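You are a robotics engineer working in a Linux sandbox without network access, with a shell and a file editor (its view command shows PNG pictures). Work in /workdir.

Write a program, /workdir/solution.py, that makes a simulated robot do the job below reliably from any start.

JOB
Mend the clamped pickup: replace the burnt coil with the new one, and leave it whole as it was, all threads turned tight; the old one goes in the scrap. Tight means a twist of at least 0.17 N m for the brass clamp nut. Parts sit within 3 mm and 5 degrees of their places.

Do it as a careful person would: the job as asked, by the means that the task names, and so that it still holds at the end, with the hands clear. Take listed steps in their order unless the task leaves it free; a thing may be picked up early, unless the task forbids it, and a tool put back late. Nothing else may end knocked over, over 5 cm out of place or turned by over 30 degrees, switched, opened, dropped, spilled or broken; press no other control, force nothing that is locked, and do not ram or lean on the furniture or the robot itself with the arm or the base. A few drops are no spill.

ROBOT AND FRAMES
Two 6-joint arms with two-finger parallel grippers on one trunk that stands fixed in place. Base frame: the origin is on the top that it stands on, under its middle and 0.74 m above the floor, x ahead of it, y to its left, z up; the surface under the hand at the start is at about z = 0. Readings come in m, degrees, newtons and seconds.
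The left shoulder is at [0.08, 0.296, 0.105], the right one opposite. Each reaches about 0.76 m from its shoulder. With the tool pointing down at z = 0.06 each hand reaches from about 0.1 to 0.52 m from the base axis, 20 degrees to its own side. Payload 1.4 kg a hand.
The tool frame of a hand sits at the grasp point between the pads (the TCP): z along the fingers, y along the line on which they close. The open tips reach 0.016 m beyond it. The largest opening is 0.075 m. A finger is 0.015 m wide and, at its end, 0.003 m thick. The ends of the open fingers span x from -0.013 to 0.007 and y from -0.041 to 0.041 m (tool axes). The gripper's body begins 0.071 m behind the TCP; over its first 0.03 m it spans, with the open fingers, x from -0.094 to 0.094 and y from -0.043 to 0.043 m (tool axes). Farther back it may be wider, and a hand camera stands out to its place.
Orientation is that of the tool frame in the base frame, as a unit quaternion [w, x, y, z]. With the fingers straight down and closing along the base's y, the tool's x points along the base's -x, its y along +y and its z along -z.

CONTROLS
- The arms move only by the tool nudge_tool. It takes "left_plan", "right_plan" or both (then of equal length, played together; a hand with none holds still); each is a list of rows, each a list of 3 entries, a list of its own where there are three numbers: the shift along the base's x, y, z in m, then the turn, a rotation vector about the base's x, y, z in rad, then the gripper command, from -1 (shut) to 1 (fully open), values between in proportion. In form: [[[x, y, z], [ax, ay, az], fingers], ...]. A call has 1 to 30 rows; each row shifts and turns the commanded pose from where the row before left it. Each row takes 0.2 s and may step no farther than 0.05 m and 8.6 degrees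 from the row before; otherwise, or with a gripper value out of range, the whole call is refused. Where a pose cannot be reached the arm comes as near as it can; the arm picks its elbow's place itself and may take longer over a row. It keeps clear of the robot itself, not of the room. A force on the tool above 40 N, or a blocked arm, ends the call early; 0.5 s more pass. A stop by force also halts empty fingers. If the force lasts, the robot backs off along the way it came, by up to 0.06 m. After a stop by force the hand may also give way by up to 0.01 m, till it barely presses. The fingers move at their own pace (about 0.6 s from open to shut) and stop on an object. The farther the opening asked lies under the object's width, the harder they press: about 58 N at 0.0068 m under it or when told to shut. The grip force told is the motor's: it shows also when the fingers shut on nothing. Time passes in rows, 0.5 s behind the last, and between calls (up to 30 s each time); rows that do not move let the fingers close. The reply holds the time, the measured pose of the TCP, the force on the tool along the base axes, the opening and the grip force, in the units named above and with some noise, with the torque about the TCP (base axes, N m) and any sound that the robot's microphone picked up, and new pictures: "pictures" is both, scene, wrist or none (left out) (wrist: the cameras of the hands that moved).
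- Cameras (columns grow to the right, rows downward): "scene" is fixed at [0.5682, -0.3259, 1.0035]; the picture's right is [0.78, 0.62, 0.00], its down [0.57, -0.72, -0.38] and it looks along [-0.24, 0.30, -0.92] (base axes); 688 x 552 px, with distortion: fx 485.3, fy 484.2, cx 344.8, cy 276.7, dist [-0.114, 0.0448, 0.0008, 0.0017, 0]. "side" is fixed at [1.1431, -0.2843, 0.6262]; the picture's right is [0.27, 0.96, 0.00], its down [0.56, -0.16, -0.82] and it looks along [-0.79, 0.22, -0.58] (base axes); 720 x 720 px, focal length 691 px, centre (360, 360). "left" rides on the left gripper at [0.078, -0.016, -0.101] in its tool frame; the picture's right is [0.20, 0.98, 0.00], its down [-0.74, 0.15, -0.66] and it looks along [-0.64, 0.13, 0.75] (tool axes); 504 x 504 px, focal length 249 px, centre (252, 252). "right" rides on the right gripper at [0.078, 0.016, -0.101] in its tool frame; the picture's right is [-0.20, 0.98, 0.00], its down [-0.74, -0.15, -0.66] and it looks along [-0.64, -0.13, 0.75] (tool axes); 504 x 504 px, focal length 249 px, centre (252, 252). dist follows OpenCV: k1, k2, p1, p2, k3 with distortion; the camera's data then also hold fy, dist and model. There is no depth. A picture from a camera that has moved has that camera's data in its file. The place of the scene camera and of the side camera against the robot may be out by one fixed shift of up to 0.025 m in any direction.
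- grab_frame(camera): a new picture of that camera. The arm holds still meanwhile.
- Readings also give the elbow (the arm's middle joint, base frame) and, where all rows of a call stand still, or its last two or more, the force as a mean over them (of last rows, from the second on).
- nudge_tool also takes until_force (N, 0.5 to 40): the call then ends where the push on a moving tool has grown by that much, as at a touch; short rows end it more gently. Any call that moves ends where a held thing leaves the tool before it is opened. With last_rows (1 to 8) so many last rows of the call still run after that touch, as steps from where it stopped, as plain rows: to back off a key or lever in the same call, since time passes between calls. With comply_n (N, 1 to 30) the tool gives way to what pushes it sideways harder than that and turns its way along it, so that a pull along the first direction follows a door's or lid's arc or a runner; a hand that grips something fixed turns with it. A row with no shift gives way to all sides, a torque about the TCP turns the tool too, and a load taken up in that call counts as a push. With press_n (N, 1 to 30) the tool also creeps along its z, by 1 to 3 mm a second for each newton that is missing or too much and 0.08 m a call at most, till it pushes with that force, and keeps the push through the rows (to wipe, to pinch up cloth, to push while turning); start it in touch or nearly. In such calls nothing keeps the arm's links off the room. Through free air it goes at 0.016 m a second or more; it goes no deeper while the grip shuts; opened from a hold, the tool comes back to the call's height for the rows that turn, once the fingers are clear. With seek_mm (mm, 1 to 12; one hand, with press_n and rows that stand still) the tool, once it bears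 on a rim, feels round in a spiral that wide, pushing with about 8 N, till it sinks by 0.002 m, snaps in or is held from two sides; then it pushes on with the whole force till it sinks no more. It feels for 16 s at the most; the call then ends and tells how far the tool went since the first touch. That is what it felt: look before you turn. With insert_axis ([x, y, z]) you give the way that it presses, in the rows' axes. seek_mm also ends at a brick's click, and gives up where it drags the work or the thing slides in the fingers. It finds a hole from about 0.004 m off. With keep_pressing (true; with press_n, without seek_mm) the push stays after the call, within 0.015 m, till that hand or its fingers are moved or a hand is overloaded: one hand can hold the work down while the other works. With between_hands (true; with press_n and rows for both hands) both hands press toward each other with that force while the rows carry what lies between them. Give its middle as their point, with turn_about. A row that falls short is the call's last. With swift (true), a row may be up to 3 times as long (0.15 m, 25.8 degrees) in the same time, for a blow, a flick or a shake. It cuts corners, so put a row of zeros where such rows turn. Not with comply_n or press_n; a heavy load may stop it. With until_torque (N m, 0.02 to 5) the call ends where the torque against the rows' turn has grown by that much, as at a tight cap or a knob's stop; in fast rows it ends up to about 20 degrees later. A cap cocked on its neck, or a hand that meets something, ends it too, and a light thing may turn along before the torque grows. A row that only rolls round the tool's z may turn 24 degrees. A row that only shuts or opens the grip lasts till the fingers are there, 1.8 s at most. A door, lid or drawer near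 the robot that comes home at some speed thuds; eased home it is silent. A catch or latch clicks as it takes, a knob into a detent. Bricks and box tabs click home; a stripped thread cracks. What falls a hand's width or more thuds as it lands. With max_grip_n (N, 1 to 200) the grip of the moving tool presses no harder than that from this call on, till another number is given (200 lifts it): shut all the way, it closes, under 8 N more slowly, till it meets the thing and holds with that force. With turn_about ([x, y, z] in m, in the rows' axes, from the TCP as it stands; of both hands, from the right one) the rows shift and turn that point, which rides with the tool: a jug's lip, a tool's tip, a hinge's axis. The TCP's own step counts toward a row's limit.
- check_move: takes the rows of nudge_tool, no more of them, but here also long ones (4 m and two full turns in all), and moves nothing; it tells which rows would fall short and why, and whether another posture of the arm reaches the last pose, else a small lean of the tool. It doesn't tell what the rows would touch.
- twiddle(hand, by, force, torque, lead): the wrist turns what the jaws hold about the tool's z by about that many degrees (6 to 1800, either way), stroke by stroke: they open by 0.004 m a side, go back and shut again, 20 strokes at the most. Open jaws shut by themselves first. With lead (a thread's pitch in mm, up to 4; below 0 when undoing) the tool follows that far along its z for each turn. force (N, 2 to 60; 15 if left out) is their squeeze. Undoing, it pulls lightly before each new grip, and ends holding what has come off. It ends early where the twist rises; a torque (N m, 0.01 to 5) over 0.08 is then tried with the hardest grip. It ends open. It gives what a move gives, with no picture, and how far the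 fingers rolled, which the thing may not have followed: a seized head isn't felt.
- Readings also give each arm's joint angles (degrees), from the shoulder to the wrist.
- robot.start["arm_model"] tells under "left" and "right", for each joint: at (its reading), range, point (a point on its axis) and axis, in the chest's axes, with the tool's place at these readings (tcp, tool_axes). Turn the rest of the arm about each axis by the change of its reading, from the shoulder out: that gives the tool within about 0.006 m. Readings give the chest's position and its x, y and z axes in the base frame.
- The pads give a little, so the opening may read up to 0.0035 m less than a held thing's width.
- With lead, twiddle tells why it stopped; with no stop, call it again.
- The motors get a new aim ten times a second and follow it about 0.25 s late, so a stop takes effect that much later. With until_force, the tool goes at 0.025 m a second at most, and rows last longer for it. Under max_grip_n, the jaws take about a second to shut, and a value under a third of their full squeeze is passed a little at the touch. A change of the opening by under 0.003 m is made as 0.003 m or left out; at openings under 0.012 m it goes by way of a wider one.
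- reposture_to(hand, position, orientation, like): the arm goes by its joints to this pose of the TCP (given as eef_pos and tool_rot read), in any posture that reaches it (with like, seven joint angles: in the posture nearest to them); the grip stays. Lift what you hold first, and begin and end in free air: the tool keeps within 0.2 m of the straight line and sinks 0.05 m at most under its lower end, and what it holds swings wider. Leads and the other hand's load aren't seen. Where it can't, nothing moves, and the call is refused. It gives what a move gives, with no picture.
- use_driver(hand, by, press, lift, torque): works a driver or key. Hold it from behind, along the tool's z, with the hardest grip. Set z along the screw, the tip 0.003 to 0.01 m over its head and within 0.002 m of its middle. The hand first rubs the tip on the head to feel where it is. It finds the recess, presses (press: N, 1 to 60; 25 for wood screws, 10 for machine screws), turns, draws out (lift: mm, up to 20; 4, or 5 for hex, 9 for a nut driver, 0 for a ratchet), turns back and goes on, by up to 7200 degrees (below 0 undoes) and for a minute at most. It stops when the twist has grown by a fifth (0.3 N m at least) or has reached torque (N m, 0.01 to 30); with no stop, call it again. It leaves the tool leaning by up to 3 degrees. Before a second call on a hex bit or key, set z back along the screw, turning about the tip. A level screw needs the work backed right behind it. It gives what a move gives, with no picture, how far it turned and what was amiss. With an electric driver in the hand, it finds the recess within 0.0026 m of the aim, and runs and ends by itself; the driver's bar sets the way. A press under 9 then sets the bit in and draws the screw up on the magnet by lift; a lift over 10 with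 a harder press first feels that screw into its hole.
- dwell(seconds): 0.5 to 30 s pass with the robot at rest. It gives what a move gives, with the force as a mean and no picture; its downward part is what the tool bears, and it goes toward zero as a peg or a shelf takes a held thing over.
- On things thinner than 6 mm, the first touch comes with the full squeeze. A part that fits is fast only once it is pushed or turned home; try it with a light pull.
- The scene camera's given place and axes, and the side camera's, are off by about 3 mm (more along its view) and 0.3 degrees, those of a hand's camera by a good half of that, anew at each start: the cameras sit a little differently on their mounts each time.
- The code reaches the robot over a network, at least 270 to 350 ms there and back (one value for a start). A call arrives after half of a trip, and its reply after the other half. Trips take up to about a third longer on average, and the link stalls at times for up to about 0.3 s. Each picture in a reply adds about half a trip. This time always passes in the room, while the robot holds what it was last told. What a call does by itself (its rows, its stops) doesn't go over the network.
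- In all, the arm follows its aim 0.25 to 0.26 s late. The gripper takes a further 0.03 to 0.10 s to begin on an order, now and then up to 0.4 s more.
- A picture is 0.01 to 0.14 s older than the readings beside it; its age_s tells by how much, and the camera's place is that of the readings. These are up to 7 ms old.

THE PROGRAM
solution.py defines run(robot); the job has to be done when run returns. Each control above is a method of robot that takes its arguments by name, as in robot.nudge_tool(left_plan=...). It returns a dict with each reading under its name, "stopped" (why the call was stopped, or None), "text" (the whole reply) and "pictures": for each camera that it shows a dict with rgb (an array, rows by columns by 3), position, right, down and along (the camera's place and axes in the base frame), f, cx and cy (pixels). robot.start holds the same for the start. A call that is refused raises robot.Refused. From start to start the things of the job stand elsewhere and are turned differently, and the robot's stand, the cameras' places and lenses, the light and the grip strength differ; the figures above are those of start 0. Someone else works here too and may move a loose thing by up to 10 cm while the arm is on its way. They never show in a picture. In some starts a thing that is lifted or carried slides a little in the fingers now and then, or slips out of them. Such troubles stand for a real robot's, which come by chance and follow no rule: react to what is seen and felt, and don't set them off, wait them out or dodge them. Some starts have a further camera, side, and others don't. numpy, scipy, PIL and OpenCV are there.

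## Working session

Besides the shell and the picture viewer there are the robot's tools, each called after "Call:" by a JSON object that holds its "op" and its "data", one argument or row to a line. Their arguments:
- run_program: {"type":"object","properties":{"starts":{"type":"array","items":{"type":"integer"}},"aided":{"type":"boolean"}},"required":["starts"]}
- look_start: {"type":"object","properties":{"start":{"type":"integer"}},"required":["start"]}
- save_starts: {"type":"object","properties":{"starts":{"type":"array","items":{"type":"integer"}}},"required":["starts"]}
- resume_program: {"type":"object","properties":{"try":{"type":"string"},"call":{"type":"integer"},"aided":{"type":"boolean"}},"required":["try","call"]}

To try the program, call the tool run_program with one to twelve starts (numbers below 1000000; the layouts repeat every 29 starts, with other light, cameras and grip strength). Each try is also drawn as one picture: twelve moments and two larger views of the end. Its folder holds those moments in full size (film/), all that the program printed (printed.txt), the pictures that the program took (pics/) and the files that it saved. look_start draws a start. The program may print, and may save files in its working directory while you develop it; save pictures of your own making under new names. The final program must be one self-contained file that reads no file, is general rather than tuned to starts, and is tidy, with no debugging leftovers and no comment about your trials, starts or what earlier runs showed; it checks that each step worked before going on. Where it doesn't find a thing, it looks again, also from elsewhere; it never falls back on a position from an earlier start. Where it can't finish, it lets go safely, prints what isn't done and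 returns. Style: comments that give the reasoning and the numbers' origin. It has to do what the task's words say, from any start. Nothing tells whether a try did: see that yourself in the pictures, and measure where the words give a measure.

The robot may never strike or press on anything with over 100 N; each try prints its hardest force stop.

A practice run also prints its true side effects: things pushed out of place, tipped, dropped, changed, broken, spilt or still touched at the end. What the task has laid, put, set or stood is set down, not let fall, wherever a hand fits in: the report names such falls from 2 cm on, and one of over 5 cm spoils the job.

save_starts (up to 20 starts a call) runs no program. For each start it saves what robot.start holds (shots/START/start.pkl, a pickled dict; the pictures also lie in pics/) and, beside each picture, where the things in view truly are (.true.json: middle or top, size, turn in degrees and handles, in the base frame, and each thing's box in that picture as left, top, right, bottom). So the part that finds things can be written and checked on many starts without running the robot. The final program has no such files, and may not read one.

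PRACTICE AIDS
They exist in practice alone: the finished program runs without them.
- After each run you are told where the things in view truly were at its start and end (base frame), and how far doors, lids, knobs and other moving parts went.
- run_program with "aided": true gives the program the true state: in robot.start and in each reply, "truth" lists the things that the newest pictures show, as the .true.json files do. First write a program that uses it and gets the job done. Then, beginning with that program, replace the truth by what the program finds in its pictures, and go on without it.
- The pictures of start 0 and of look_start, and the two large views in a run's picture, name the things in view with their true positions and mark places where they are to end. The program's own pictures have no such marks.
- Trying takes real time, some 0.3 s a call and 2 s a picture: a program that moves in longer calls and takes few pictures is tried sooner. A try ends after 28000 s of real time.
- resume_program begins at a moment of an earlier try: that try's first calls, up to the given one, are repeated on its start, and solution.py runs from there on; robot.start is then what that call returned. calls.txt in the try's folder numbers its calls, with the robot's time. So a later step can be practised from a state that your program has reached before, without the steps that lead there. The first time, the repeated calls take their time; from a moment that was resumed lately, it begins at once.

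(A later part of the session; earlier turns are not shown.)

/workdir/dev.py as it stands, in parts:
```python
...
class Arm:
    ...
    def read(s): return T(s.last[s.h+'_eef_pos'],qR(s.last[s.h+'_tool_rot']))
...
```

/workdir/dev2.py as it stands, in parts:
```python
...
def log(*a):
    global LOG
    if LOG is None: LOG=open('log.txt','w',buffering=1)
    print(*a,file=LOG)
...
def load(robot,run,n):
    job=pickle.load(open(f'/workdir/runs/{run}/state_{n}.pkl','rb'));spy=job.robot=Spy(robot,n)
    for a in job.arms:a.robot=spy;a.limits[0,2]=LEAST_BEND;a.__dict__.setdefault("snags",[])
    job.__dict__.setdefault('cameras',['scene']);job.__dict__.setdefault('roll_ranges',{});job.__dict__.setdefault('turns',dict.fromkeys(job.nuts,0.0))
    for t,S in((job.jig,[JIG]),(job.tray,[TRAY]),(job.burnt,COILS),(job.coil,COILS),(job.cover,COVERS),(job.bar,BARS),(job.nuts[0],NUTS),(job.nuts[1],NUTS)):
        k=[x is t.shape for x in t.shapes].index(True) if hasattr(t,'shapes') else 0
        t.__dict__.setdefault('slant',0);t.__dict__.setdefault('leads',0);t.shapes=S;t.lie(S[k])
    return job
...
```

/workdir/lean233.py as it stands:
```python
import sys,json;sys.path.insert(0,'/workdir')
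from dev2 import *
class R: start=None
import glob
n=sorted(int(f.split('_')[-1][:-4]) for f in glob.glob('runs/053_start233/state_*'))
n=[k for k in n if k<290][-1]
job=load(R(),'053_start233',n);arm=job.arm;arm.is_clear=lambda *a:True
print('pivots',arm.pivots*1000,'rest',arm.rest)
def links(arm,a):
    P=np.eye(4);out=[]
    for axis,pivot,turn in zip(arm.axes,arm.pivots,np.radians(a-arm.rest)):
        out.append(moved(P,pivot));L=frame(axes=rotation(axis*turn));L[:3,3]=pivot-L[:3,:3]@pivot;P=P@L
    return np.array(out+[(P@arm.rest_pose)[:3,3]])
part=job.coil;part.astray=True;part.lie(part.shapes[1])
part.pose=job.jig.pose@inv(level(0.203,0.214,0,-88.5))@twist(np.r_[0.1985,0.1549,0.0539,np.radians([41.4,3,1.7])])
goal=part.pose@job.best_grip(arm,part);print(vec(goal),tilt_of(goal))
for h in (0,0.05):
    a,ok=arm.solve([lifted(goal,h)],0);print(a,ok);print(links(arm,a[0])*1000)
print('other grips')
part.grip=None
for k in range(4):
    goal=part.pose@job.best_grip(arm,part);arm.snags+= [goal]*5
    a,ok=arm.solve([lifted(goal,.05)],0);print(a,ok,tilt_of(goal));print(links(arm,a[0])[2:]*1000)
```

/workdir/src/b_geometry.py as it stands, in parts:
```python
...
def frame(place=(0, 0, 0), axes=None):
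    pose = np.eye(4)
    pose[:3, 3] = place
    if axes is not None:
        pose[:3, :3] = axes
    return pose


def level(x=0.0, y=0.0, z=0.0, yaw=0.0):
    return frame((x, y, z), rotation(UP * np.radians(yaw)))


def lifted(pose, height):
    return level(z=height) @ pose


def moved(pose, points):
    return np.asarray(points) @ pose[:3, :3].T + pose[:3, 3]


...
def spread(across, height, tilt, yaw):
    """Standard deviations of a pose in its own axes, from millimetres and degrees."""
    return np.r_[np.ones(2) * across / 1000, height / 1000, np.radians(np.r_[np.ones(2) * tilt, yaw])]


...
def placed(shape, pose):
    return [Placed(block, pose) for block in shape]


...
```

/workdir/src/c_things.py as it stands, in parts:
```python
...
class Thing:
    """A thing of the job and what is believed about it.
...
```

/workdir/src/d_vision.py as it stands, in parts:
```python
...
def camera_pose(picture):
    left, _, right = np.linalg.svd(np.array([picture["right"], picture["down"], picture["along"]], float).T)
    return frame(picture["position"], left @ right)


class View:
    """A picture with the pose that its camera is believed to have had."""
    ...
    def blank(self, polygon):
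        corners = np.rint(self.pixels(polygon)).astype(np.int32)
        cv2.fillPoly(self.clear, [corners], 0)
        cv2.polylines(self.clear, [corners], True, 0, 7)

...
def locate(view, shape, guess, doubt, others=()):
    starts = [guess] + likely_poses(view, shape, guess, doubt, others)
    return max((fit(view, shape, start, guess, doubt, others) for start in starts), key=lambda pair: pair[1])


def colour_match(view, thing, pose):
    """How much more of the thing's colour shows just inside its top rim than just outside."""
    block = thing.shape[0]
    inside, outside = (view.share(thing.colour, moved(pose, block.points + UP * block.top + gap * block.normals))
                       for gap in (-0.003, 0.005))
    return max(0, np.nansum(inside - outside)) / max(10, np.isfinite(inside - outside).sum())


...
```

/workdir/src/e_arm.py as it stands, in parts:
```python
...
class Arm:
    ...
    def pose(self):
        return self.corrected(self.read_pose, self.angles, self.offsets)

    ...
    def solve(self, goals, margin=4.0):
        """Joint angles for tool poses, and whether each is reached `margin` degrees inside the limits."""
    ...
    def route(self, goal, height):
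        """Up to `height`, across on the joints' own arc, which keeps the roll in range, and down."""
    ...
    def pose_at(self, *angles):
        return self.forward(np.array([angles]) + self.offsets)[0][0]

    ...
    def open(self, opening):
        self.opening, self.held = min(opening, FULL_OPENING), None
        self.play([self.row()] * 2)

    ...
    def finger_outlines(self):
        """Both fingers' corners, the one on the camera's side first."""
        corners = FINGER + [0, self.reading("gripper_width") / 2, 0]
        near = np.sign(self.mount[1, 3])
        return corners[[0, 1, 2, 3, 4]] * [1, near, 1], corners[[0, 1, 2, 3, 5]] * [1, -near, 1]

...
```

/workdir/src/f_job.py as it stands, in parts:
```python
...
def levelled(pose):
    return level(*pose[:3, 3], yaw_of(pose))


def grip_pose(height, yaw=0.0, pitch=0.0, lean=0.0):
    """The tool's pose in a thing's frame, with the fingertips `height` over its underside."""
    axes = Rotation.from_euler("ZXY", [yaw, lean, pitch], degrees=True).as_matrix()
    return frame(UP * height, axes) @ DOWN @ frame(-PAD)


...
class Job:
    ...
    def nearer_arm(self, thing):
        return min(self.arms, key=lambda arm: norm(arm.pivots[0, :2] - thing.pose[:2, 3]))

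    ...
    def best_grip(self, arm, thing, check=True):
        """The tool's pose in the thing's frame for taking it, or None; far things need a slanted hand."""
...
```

```bash
cd /workdir && python3 - <<'EOF'
import re,glob,collections
C=collections.Counter()
for f in sorted(glob.glob('runs/0[345]*/log.txt')):
    if int(f.split('/')[1][:3])<31: continue
    seq=[];who=None
    for line in list(open(f))+['[0] end t= p=[0 0 0]']:
        m=re.match(r"\[\d+\] (\S+) t=.*? p=\[(.*?)\]",line)
        if not m: continue
        w=m.group(1).replace('f<','')
        if w.startswith('touch_down'):
            who=w.split('<')[1];seq.append(('S' if 'stopped' in line else 'u',float(m.group(2).split()[2])))
        elif seq:
            key=(who,''.join(s for s,_ in seq));C[key]+=1
            if who!='scrap' and 'u' in key[1][:-1]: print(f,key,[z for _,z in seq])
            seq=[]
for k in sorted(C): print(k,C[k])
EOF
cat >> lean233.py <<'EOF'
print('route')
arm.snags=[];goal=part.pose@job.best_grip(arm,part);arm.snags+=[goal]*5;goal=part.pose@job.best_grip(arm,part)
a0=arm.solve([job.jig.pose@grip_pose(0.11,y) for y in range(0,360,30)])[0];a0=a0[abs(a0[:,5]-9.3).argmin()]
Arm.angles=property(lambda s:a0);Arm.pose=property(lambda s:s.pose_at(*a0))
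for a in arm.solve(arm.route(lifted(goal,0.05),TRAVEL),0)[0]: print(a,links(arm,a)[[2,-1]].ravel()*1000,links(arm,a+arm.offsets)[2]*1000)
EOF
python3 lean233.py | sed -n '/route/,$p'
```

```text
('g', 'SSS') 3
('g', 'Su') 1
('g', 'u') 4
('park', 'S') 195
('park', 'SS') 6
('park', 'SSS') 23
('park', 'SSu') 2
('park', 'u') 47
('scrap', 'S') 5
('scrap', 'SS') 2
('scrap', 'SSS') 24
('scrap', 'SSu') 4
('scrap', 'Su') 2
('scrap', 'u') 3
('scrap', 'uuu') 2
('slip_on', 'S') 264
('slip_on', 'SS') 1
('slip_on', 'SSS') 4
('slip_on', 'u') 14
route
[58.   7.1 96.4 75.4 88.5 15.9] [ 88.  255.3 367.1 188.   64.8 127.4] [ 88.2 255.  367.1]
[ 57.6   1.8 101.9  72.   88.9  22.3] [ 75.2 276.  369.  181.4  71.5 126.9] [ 75.4 275.8 369. ]
[ 57.2  -3.5 107.1  68.9  89.2  28.8] [ 62.1 296.7 368.7 175.   77.9 126.3] [ 62.3 296.5 368.7]
[ 56.9  -8.8 112.1  66.1  89.6  35.2] [ 48.8 317.2 366.1 169.2  83.9 125.6] [ 49.  316.9 366.1]
[ 56.5 -14.1 116.8  63.6  89.9  41.7] [ 35.4 337.2 361.2 163.9  89.4 125. ] [ 35.6 337.  361.2]
[ 56.2 -19.5 121.2  61.3  90.3  48.2] [ 22.1 356.7 354.  159.2  94.4 124.3] [ 22.2 356.4 354.1]
[ 55.8 -24.8 125.5  59.2  90.6  54.6] [  8.9 375.3 344.8 155.3  98.9 123.7] [  9.1 375.  344.9]
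[ 55.5 -30.2 129.5  57.3  91.   61.1] [ -3.9 392.9 333.4 152.3 102.9 123. ] [ -3.7 392.7 333.6]
[ 55.1 -35.4 133.4  55.5  91.4  67.6] [-16.2 409.3 320.2 150.1 106.4 122.3] [-16.  409.1 320.4]
[ 54.8 -40.7 137.1  53.9  91.7  74. ] [-27.8 424.4 305.3 148.8 109.4 121.6] [-27.7 424.3 305.4]
[ 54.4 -45.9 140.7  52.3  92.1  80.5] [-38.8 438.1 288.8 148.5 111.9 120.9] [-38.7 437.9 289. ]
[ 54.1 -51.1 144.3  50.8  92.4  86.9] [-48.8 450.2 271.  149.1 114.  120.2] [-48.7 450.1 271.3]
[ 53.7 -56.1 147.7  49.2  92.8  93.4] [-58.  460.7 252.3 150.8 115.6 119.5] [-57.9 460.5 252.5]
[ 53.7 -56.1 147.7  49.2  92.8  93.4] [-57.9 460.7 252.3 150.8 115.6 119.5] [-57.8 460.5 252.5]
```

```bash
cd /workdir && python3 - <<'EOF'
import cv2, numpy as np, glob, re
t=[]
for d in sorted(glob.glob('runs/049_*')+glob.glob('runs/054_*')):
    fs=sorted(glob.glob(d+'/dbg/*scraptray*'))
    L=[l for l in open(d+'/log.txt') if 'see scrap tray' in l]
    if len(fs)<2: continue
    im=cv2.resize(cv2.imread(fs[-2]),(504,380),interpolation=cv2.INTER_AREA)
    cv2.putText(im,d[5:]+' '+re.sub(r'\s+',' ',L[-2].split('tray')[1])[:34],(4,372),0,0.5,(0,255,255),1);t.append(im)
    print(d,[re.sub(r'\s+',' ',l.split('tray')[1]) for l in L])
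t=t[:16]
cv2.imwrite('mtray.png',np.vstack([np.hstack(t[i:i+4]) for i in range(0,16,4)]))
EOF
```

```text
runs/049_start210 [' 0.89 at [803. 72.6 3. ] yaw 4.9 tilt 1.9 ', ' 0.87 at [804.6 69.6 3.9] yaw 4.7 tilt 2.6 ', ' 0.96 at [806. 69.2 4.6] yaw 4.6 tilt 2.5 ']
runs/049_start211 [' 0.60 at [740.3 100. -0.6] yaw 27.1 tilt 6.8 ', ' 0.93 at [743.6 103.3 5. ] yaw 26.5 tilt 3.8 ', ' 1.09 at [743.6 103.5 3.1] yaw 25.5 tilt 6.0 ']
runs/049_start220 [' 0.87 at [786.8 48.6 -14.4] yaw 3.2 tilt 0.9 ', ' 0.85 at [783.6 44.9 -13.6] yaw 2.9 tilt 1.7 ', ' 0.80 at [778. 44.4 -17.5] yaw 0.5 tilt 3.2 ']
runs/049_start221 [' 1.09 at [ 431.9 -372. -6.7] yaw 102.4 tilt 2.1 ', ' 1.12 at [ 432.3 -371.1 -6.5] yaw 102.6 tilt 2.0 ', ' 1.15 at [ 428.1 -372.7 -3.4] yaw 102.9 tilt 2.6 ']
runs/049_start222 [' 0.96 at [ 344.7 -376.8 -4.5] yaw 70.9 tilt 6.5 ', ' 1.06 at [ 340.7 -378.9 -3.9] yaw 71.0 tilt 0.9 ', ' 1.13 at [ 346.7 -383.7 -3.4] yaw 71.2 tilt 1.5 ']
runs/049_start223 [' 1.12 at [ 380.6 -291.8 -1.7] yaw 89.6 tilt 0.8 ', ' 1.11 at [ 379.2 -290.6 -3.1] yaw 89.6 tilt 0.2 ', ' 1.08 at [ 380.4 -289.5 -3.6] yaw 89.5 tilt 3.1 ']
runs/049_start224 [' 1.00 at [ 385.5 -294.6 -10.7] yaw 100.4 tilt 5.3 ', ' 0.93 at [ 386.5 -292.7 -6.5] yaw 99.7 tilt 4.9 ', ' 0.77 at [ 383.7 -295.8 -11.5] yaw 100.1 tilt 5.0 ']
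runs/049_start225 [' 0.67 at [ 325.1 -383.7 2.5] yaw 91.7 tilt 3.9 ', ' 1.11 at [ 329.4 -389.7 -1.3] yaw 91.3 tilt 3.2 ', ' 1.13 at [ 328.6 -392.6 -5.1] yaw 91.2 tilt 3.4 ', ' 0.75 at [ 330. -392.1 -3.9] yaw 91.5 tilt 2.6 ']
runs/049_start226 [' 1.02 at [ 269.3 -305.6 -11.9] yaw 91.3 tilt 1.4 ', ' 1.02 at [ 271.2 -290.2 -5.4] yaw 91.2 tilt 2.3 ', ' 0.60 at [ 271.6 -290.8 -7.5] yaw 91.1 tilt 2.2 ', ' 1.11 at [ 267. -303.1 -3.6] yaw 90.7 tilt 6.1 ']
runs/049_start227 [' 0.93 at [ 367.4 -337.2 -16.5] yaw 76.5 tilt 5.8 ', ' 1.09 at [ 369.5 -339.3 -5.3] yaw 76.8 tilt 2.7 ', ' 1.03 at [ 368.2 -339.5 -5.9] yaw 77.1 tilt 2.8 ', ' 1.10 at [ 364.4 -342.2 -5. ] yaw 77.0 tilt 3.3 ']
runs/049_start228 [' 1.03 at [ 358.8 -375. -7. ] yaw 127.5 tilt 3.7 ', ' 1.16 at [ 356.2 -373.7 -3.4] yaw 127.8 tilt 3.0 ', ' 1.16 at [ 357.3 -375.1 -3.7] yaw 127.7 tilt 2.6 ']
runs/049_start229 [' 1.10 at [ 413. -267. -7.6] yaw 91.4 tilt 0.9 ', ' 1.05 at [ 414.5 -264.8 -2.7] yaw 90.8 tilt 1.5 ', ' 1.11 at [ 412.7 -264. -1.9] yaw 91.4 tilt 0.7 ']
runs/054_start232 [' 0.90 at [735.7 88. -17.2] yaw 160.9 tilt 2.5 ', ' 0.81 at [719.6 92.1 -13.5] yaw 160.9 tilt 5.6 ', ' 0.75 at [721.4 93. -11.4] yaw 160.7 tilt 2.9 ', ' 0.70 at [725.1 84.9 -17.6] yaw 158.2 tilt 5.6 ']
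runs/054_start241 [' 1.09 at [ 394.3 -323.2 -3.7] yaw 110.4 tilt 2.6 ', ' 1.11 at [ 393.9 -323.6 -4. ] yaw 110.2 tilt 1.5 ', ' 1.15 at [ 394.1 -324.9 -6.7] yaw 110.2 tilt 3.9 ']
runs/054_start245 [' 0.98 at [ 412.9 -398.1 -4.2] yaw 78.5 tilt 3.7 ', ' 1.11 at [ 412.8 -398.7 -4.5] yaw 78.5 tilt 1.4 ', ' 1.04 at [ 413.9 -398.2 -6.5] yaw 78.7 tilt 3.6 ']
runs/054_start248 [' 0.85 at [ 276. -217.5 -31.6] yaw 100.5 tilt 5.6 ', ' 0.76 at [ 282.3 -225.7 -17.9] yaw 98.6 tilt 2.0 ', ' 0.80 at [ 281.8 -225.7 -20.3] yaw 98.6 tilt 2.1 ', ' 0.86 at [ 281.3 -221.1 -24.5] yaw 98.5 tilt 2.2 ']
```

View /workdir/mtray.png

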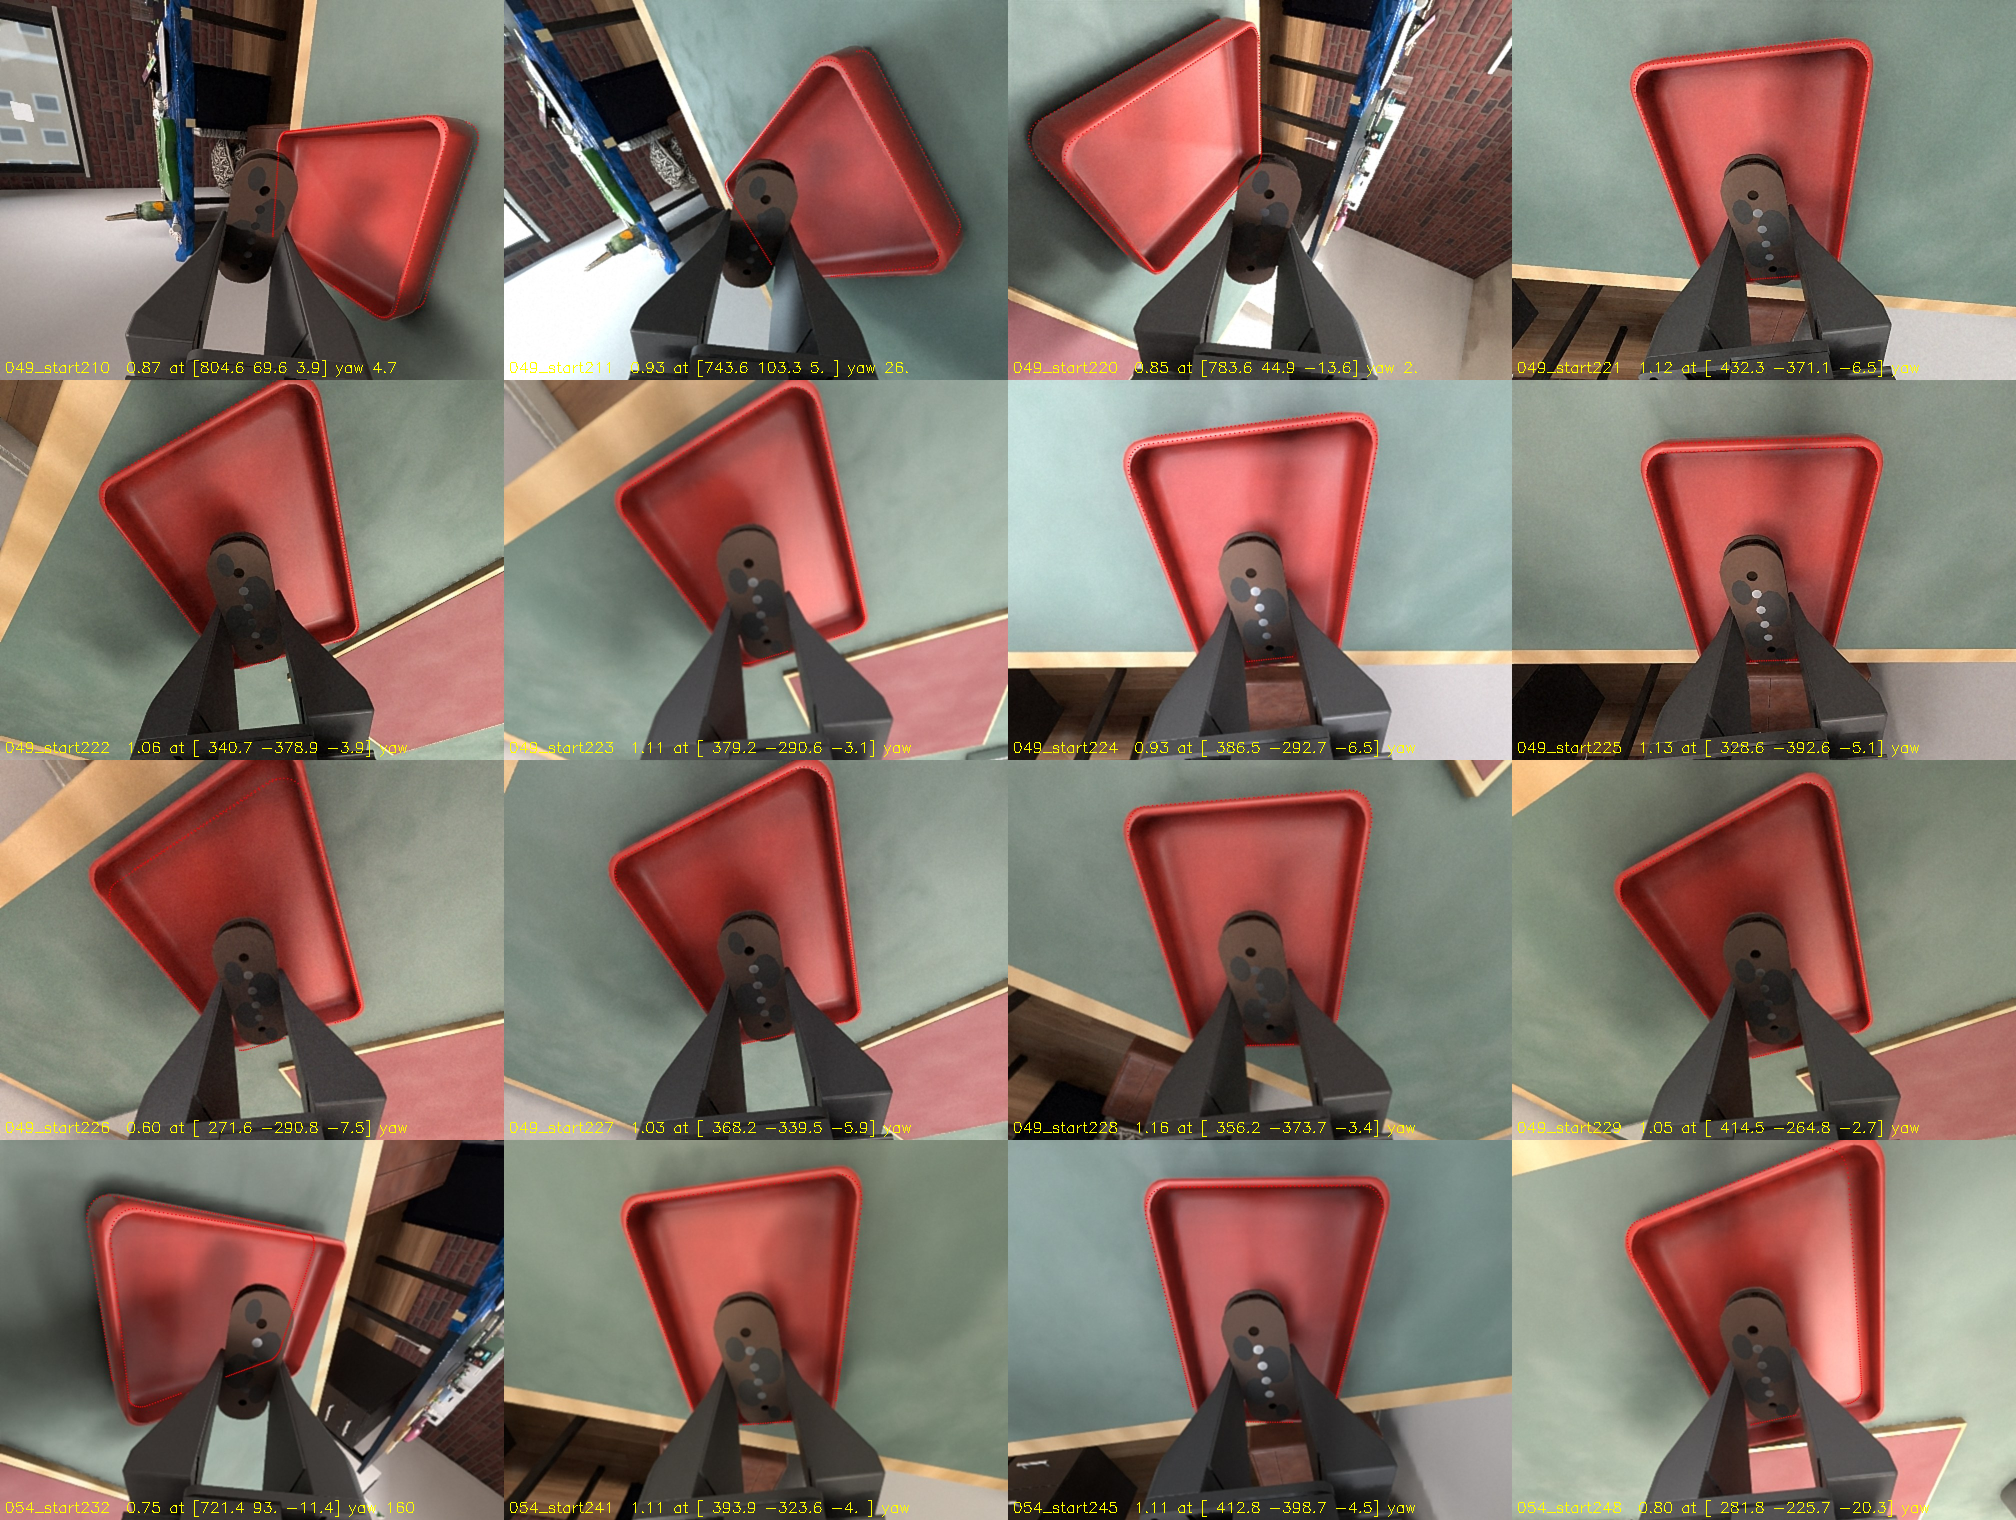

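```bash
cd /workdir && cat > traytest.py <<'EOF'
import sys,json,glob,re;sys.path.insert(0,'/workdir')
from dev2 import *
class R: start=None
Job.note=lambda *a:None
cases=[]
for d in sorted(glob.glob('runs/049_*')+glob.glob('runs/054_*')+glob.glob('runs/053_*')+glob.glob('runs/034_*')+glob.glob('runs/036_*')):
    if not os.path.exists(d+'/log.txt'): continue
    ns=sorted(int(f.split('_')[-1][:-4]) for f in glob.glob(d+'/state_*'))
    text=open(d+'/log.txt').read()
    L=re.findall(r'see scrap tray ([\d.]+) at \[(.*?)\] yaw (\S+) tilt (\S+)',text)
    if len(L)<3 or 'scrapping the burnt' not in text: continue
    job=load(R(),d.split('/')[1],ns[-1]);arm=job.nearer_arm(job.tray)
    if arm.calibrated: continue
    fs=sorted(glob.glob(d+f'/pics/*_{arm.side}.png'),key=lambda f:int(os.path.basename(f).split('_')[0]))[-len(L):]
    for k,(f,l) in enumerate(zip(fs,L)):
        pic=json.load(open(f[:-4]+'.json'));pic['rgb']=cv2.imread(f)[...,::-1]
        view=View(pic,camera_pose(pic));view.clear[BODY_ROW:]=0;tool=view.pose@inv(arm.mount)
        last=k==len(L)-1
        arm.reply=dict(arm.reply);arm.reply[arm.side+'_gripper_width']=0.052 if last else 0.0293
        for corners in arm.finger_outlines():
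            roots=[corners[4]+[0.005,0,-0.025],corners[4]*[0,1,0]+[-0.07,0,-0.07],[-0.07,corners[0,1],-0.05]]
            view.blank(moved(tool,np.r_[corners,roots]))
        others=[] if last else placed(COIL,tool@arm.grasp)
        cases.append((d[5:],k,last,view,others,level(*np.array(l[1].split(),float)/1000,float(l[2])),float(l[0])))
pickle.dump(cases,open('traycases.pkl','wb'));print(len(cases))
EOF
python3 traytest.py
cat > traytest2.py <<'EOF'
import sys;sys.path.insert(0,'/workdir')
from dev2 import *
tray=Thing("scrap tray",[TRAY],red_plastic)
def total(view,pair): return pair[0],pair[1]+0.25*colour_match(view,tray,pair[0])-0.05
for name,k,last,view,others,pose,logged in pickle.load(open('traycases.pkl','rb')):
    a=total(view,locate(view,TRAY,pose,spread(2.5,3,3,1.5),others))
    t0=time.time()
    outs=[total(view,locate(view,TRAY,frame(s*(view.pose-a[0])[:3,3]/norm((view.pose-a[0])[:3,3]))@levelled(a[0]),spread(6,4,3,2),others)) for s in (0.012,0.024)]
    b=max(outs,key=lambda p:p[1])
    print(name,k,'L' if last else ' ',f'{logged:.2f} {a[1]:.2f} c{colour_match(view,tray,a[0]):.2f}',a[0][:3,3]*1000,'|',*[f'{o[1]:.2f}' for o in outs],f'c{colour_match(view,tray,b[0]):.2f}',(b[0]-a[0])[:3,3]*1000,f'{time.time()-t0:.1f}s','<<<' if b[1]>a[1]+0.05 else '')
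EOF
python3 traytest2.py
```

```text
81
034_start145 0   1.03 1.03 c0.70 [729.   99.3  12.9] | 1.12 1.01 c0.76 [-5.1  0.4  1.6] 0.1s <<<
034_start145 1   0.94 0.88 c0.36 [725.4 102.5  13.6] | 1.11 1.03 c0.85 [ 0.8 -1.4  9.3] 0.1s <<<
034_start145 2 L 1.14 1.11 c0.99 [720.6 103.2  13.6] | 1.17 1.02 c0.98 [-4.4 -0.5  5.7] 0.1s <<<
034_start147 0   1.02 1.06 c0.73 [ 364.8 -288.3   -6.7] | 1.05 0.87 c0.66 [-0.7  0.1  0.3] 0.1s 
034_start147 1   1.05 1.07 c0.87 [ 366.  -286.8   -4.6] | 1.11 0.65 c0.98 [-1.  -1.8  4.9] 0.2s 
034_start147 2 L 1.12 1.09 c0.92 [ 360.3 -284.8   -5.8] | 1.15 1.07 c0.98 [-1.3 -1.3  5.2] 0.1s <<<
034_start148 0   1.05 1.05 c0.74 [ 352.4 -286.6   -9.1] | 1.09 1.13 c0.88 [-3.9 -2.7  8.3] 0.1s <<<
034_start148 1   1.08 1.08 c0.80 [ 346.8 -287.    -5.6] | 1.06 0.79 c0.90 [0.5 0.2 5.7] 0.1s 
034_start148 2 L 1.15 1.15 c1.00 [ 349.1 -287.4   -3.6] | 1.17 0.86 c1.00 [-2.1 -1.2  3.6] 0.1s 
034_start154 0   1.12 1.09 c0.72 [ 394.3 -324.2    0.7] | 1.09 1.05 c0.74 [-1.3  2.2  6.3] 0.1s 
034_start154 1   1.13 1.13 c0.90 [ 392.5 -321.6   -5.4] | 1.16 0.96 c0.93 [0.2 0.9 6.4] 0.1s 
034_start154 2 L 1.18 1.16 c1.00 [ 393.1 -324.3   -2.2] | 1.13 0.78 c1.00 [0.5 2.7 3.5] 0.1s 
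034_start165 0   0.80 0.90 c0.65 [ 384.9 -288.    -6.5] | 1.08 1.14 c0.85 [-1.6 -1.4  7. ] 0.1s <<<
034_start165 1   0.81 1.09 c0.64 [ 381.3 -291.1   -6. ] | 1.09 0.92 c0.64 [-0. -0.  0.] 0.2s 
034_start165 2 L 1.11 1.10 c0.78 [ 384.9 -290.3   -6.7] | 1.14 0.92 c0.97 [-1.5 -2.7  6.8] 0.1s 
034_start168 0   1.07 1.08 c0.64 [ 266.3 -285.2   -4.2] | 0.86 0.66 c0.59 [-1.3 -3.2  2.6] 0.1s 
034_start168 1   0.95 1.09 c0.86 [ 271.8 -302.    -2.1] | 1.12 0.57 c0.89 [-1.7 -2.   2.4] 0.2s 
034_start168 2   0.66 0.89 c0.81 [ 269.7 -290.4   -4.1] | 1.13 0.55 c0.88 [-1.   2.   4.6] 0.1s <<<
034_start168 3 L 0.87 1.07 c0.94 [ 267.7 -290.5   -3.8] | 1.04 0.81 c0.94 [-1.9  2.9  4.7] 0.1s 
034_start190 0   0.99 1.03 c0.72 [ 274.7 -216.3   -7.2] | 0.99 0.94 c0.73 [-4.7 -2.6  8.1] 0.1s 
034_start190 1   1.17 1.17 c0.95 [ 273.3 -220.7   -4.4] | 1.08 0.77 c0.97 [-1.4 -1.7  1.3] 0.2s 
034_start190 2 L 1.17 1.19 c1.00 [ 280.6 -218.6   -7.9] | 1.17 0.77 c1.00 [-1.3 -2.8  3.2] 0.1s 
036_start208 0   0.97 0.98 c0.77 [ 402.1 -374.4   -1.9] | 0.97 0.93 c0.83 [-1.7  0.3  4. ] 0.1s 
036_start208 1   1.03 1.02 c0.74 [ 400.9 -374.1   -3.3] | 1.17 0.74 c0.95 [0.3 1.4 5.9] 0.2s <<<
036_start208 2 L 1.10 1.09 c0.87 [ 402.  -376.1   -3.5] | 1.18 0.69 c0.98 [-0.3  3.6  6.5] 0.1s <<<
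049_start210 0   0.89 0.91 c0.55 [805.6  71.9   3. ] | 0.91 0.78 c0.64 [-0.7 -1.3  2.6] 0.1s 
049_start210 1   0.87 0.90 c0.49 [805.5  68.6   5.1] | 0.91 0.94 c0.52 [-1.2  1.   1.9] 0.1s 
049_start210 2 L 0.96 0.96 c0.46 [807.1  68.8   5.3] | 0.94 1.02 c0.67 [-2.7  0.6  3.1] 0.1s <<<
049_start211 0   0.60 0.75 c0.16 [747.1 100.2   2.9] | 0.87 0.75 c0.22 [-2.7  3.8  4.7] 0.1s <<<
049_start211 1   0.93 0.93 c0.54 [743.6 103.6   5. ] | 0.94 0.73 c0.52 [-0.6 -0.6  2.3] 0.1s 
049_start211 2 L 1.09 1.09 c0.77 [743.4 103.8   3. ] | 1.09 0.98 c0.77 [-0.1  0.   0.1] 0.1s 
049_start220 0   0.87 0.88 c0.08 [786.5  47.8 -14.5] | 0.88 0.89 c0.08 [-0.4  0.2  0.4] 0.1s 
049_start220 1   0.85 0.85 c0.39 [783.6  44.4 -13.3] | 0.89 0.78 c0.50 [-0.7  0.4 -0.2] 0.1s 
049_start220 2 L 0.80 0.97 c0.31 [776.8  45.2 -15.8] | 0.96 0.94 c0.32 [-0.3  0.1  0.3] 0.1s 
049_start221 0   1.09 1.09 c0.83 [ 431.  -370.7   -6. ] | 1.08 0.73 c0.82 [-0.  -0.5  1.9] 0.1s 
049_start221 1   1.12 1.14 c0.86 [ 432.1 -372.2   -6.7] | 1.12 0.76 c0.87 [0.3 2.1 4.3] 0.2s 
049_start221 2 L 1.15 1.13 c0.94 [ 427.5 -372.5   -4.8] | 1.08 0.72 c0.78 [0.5 1.9 7.5] 0.1s 
049_start222 0   0.96 1.01 c0.46 [ 342.8 -379.1   -8.2] | 1.02 0.99 c0.46 [-0. -0. -0.] 0.1s 
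049_start222 1   1.06 1.03 c0.65 [ 340.7 -377.5   -4.7] | 1.07 0.73 c0.76 [-0.1  0.1  2.9] 0.2s 
049_start222 2 L 1.13 1.13 c0.82 [ 348.  -383.6   -6.1] | 1.11 0.62 c0.89 [-0.7 -1.8  4.5] 0.1s 
049_start223 0   1.12 1.09 c0.90 [ 378.9 -292.2   -0.1] | 1.14 1.04 c0.91 [ 2.7  2.  -0.3] 0.1s <<<
049_start223 1   1.11 1.11 c0.82 [ 378.9 -290.9   -3. ] | 1.17 0.89 c0.96 [-1.  -2.2  5.8] 0.1s <<<
049_start223 2 L 1.08 1.11 c0.99 [ 378.7 -292.2   -0.6] | 1.17 0.75 c1.00 [ 0.1 -0.6  3.7] 0.1s <<<
049_start224 0   1.00 1.02 c0.76 [ 385.8 -293.8  -10.7] | 1.09 0.89 c0.75 [-2.6  0.1  5.9] 0.1s <<<
049_start224 1   0.93 1.00 c0.86 [ 386.2 -292.    -5.1] | 1.13 0.72 c0.95 [ 0.  -0.5  3.8] 0.2s <<<
049_start224 2 L 0.77 1.17 c0.99 [ 379.7 -296.    -3.7] | 1.05 1.11 c0.81 [0.  1.9 7.2] 0.1s 
049_start225 0   0.67 0.90 c0.68 [ 327.7 -386.8    1. ] | 0.91 0.71 c0.59 [-2.  -3.5  1.9] 0.1s 
049_start225 1   1.11 1.12 c0.80 [ 329.6 -389.7   -5.8] | 1.13 0.75 c0.89 [-0.1  0.8  5. ] 0.1s 
049_start225 2   1.13 1.08 c0.82 [ 328.6 -390.8   -4.4] | 1.08 0.73 c0.74 [0.7 1.  3.8] 0.1s 
049_start225 3 L 0.75 1.10 c0.87 [ 323.5 -390.2   -1.9] | 1.11 0.66 c0.75 [-0.8 -1.8  3.3] 0.1s 
049_start226 0   1.02 1.09 c0.69 [ 273.6 -303.3  -19.5] | 1.07 1.04 c0.78 [-2.9 -2.3  6.2] 0.1s 
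049_start226 1   1.02 1.03 c0.71 [ 270.2 -291.1   -2.9] | 1.05 0.63 c0.80 [ 0.9 -0.1  2.8] 0.2s 
049_start226 2   0.60 1.01 c0.84 [ 270.7 -298.3   -4.3] | 1.17 0.64 c0.91 [-1.  -4.   4.7] 0.1s <<<
049_start226 3 L 1.11 1.15 c0.91 [ 265.8 -301.8   -3.7] | 1.18 0.68 c0.99 [ 0.7 -2.3  3.2] 0.1s 
049_start227 0   0.93 1.04 c0.69 [ 367.2 -336.7  -17.1] | 1.02 0.99 c0.71 [-2.3  0.6  6.8] 0.1s 
049_start227 1   1.09 1.09 c0.85 [ 369.5 -339.4   -5.3] | 1.18 0.64 c0.94 [-2.1 -2.3  3.8] 0.2s <<<
049_start227 2   1.03 1.02 c0.78 [ 367.9 -339.5   -6. ] | 1.14 0.76 c0.89 [-0.8 -2.7  3.7] 0.2s <<<
049_start227 3 L 1.10 1.10 c0.91 [ 364.1 -342.3   -4.6] | 1.06 0.62 c0.98 [ 1.1 -0.4  1.8] 0.1s 
049_start228 0   1.03 1.03 c0.85 [ 358.3 -375.1   -6.8] | 1.08 0.99 c0.85 [-0.5  0.1  3.4] 0.1s <<<
049_start228 1   1.16 1.14 c0.94 [ 356.6 -374.3   -3.7] | 1.16 0.69 c0.98 [-1.2  0.   2.8] 0.1s 
049_start228 2 L 1.16 1.16 c1.00 [ 357.4 -375.2   -3.7] | 1.20 0.85 c1.00 [-1.7  0.5  2.7] 0.1s 
049_start229 0   1.10 1.10 c0.79 [ 413.  -267.1   -7.6] | 1.10 1.16 c0.90 [-1.7  0.2  6.9] 0.1s <<<
049_start229 1   1.05 1.09 c0.94 [ 413.5 -265.1   -2. ] | 1.17 1.14 c0.94 [-1.3 -2.6  2.1] 0.2s <<<
049_start229 2 L 1.11 1.11 c0.93 [ 412.9 -263.8   -1.9] | 1.15 0.84 c1.00 [-1.3 -2.1  3.1] 0.1s 
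053_start241 0   1.09 1.10 c0.76 [ 396.2 -323.1   -8.3] | 1.08 1.04 c0.78 [-2.3  0.   4.9] 0.1s 
053_start241 1   1.14 1.14 c0.97 [ 392.5 -325.1   -6. ] | 1.18 0.94 c1.00 [-0.8  2.9  4.5] 0.2s 
053_start241 2 L 1.18 1.18 c0.99 [ 395.4 -323.7   -4.3] | 1.20 1.16 c1.00 [-2.   2.5  3.6] 0.1s 
054_start232 0   0.90 0.90 c0.11 [736.1  88.  -17.1] | 0.90 0.86 c0.10 [-0.7  0.4  0.9] 0.1s 
054_start232 1   0.81 0.80 c0.34 [719.9  92.1 -13. ] | 0.81 0.97 c0.58 [-0.8  3.9 20.2] 0.2s <<<
054_start232 2   0.75 0.77 c0.31 [723.4  92.9  -9.6] | 0.76 0.97 c0.83 [-4.2  3.9 21.9] 0.2s <<<
054_start232 3 L 0.70 0.71 c0.40 [725.4  84.7 -17.2] | 0.70 0.64 c0.41 [-0.5  0.3  0.5] 0.1s 
054_start241 0   1.09 1.10 c0.78 [ 394.2 -323.6   -3.7] | 1.04 0.77 c0.77 [2.1 0.7 1.4] 0.1s 
054_start241 1   1.11 1.13 c0.91 [ 392.9 -322.    -3.7] | 1.14 0.64 c0.93 [-1.1  0.4  3. ] 0.2s 
054_start241 2 L 1.15 1.15 c0.97 [ 394.3 -325.2   -6.7] | 1.18 0.83 c0.98 [1.1 1.3 2.8] 0.1s 
054_start245 0   0.98 1.06 c0.70 [ 412.7 -399.1   -5.8] | 1.11 0.76 c0.71 [-0.   1.7  5.4] 0.1s 
054_start245 1   1.11 1.09 c0.81 [ 414.  -396.1   -7.6] | 1.18 0.76 c0.94 [0.1 0.8 6. ] 0.2s <<<
054_start245 2 L 1.04 1.05 c0.95 [ 413.7 -398.    -6.4] | 1.13 0.79 c0.98 [0.4 2.  5.5] 0.1s <<<
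054_start248 0   0.85 0.83 c0.25 [ 276.7 -212.4  -34.6] | 0.80 1.06 c0.66 [ 2.1 -6.  24.6] 0.1s <<<
054_start248 1   0.76 0.76 c0.08 [ 282.  -225.5  -18. ] | 1.10 1.03 c0.93 [-9.6  1.9 17.6] 0.2s <<<
054_start248 2   0.80 0.81 c0.02 [ 281.7 -225.7  -20.3] | 1.13 1.05 c0.86 [-8.2  1.6 16.6] 0.1s <<<
054_start248 3 L 0.86 0.87 c0.09 [ 281.8 -221.5  -24.7] | 0.85 1.16 c0.99 [-6.3 -1.8 22.2] 0.1s <<<
```

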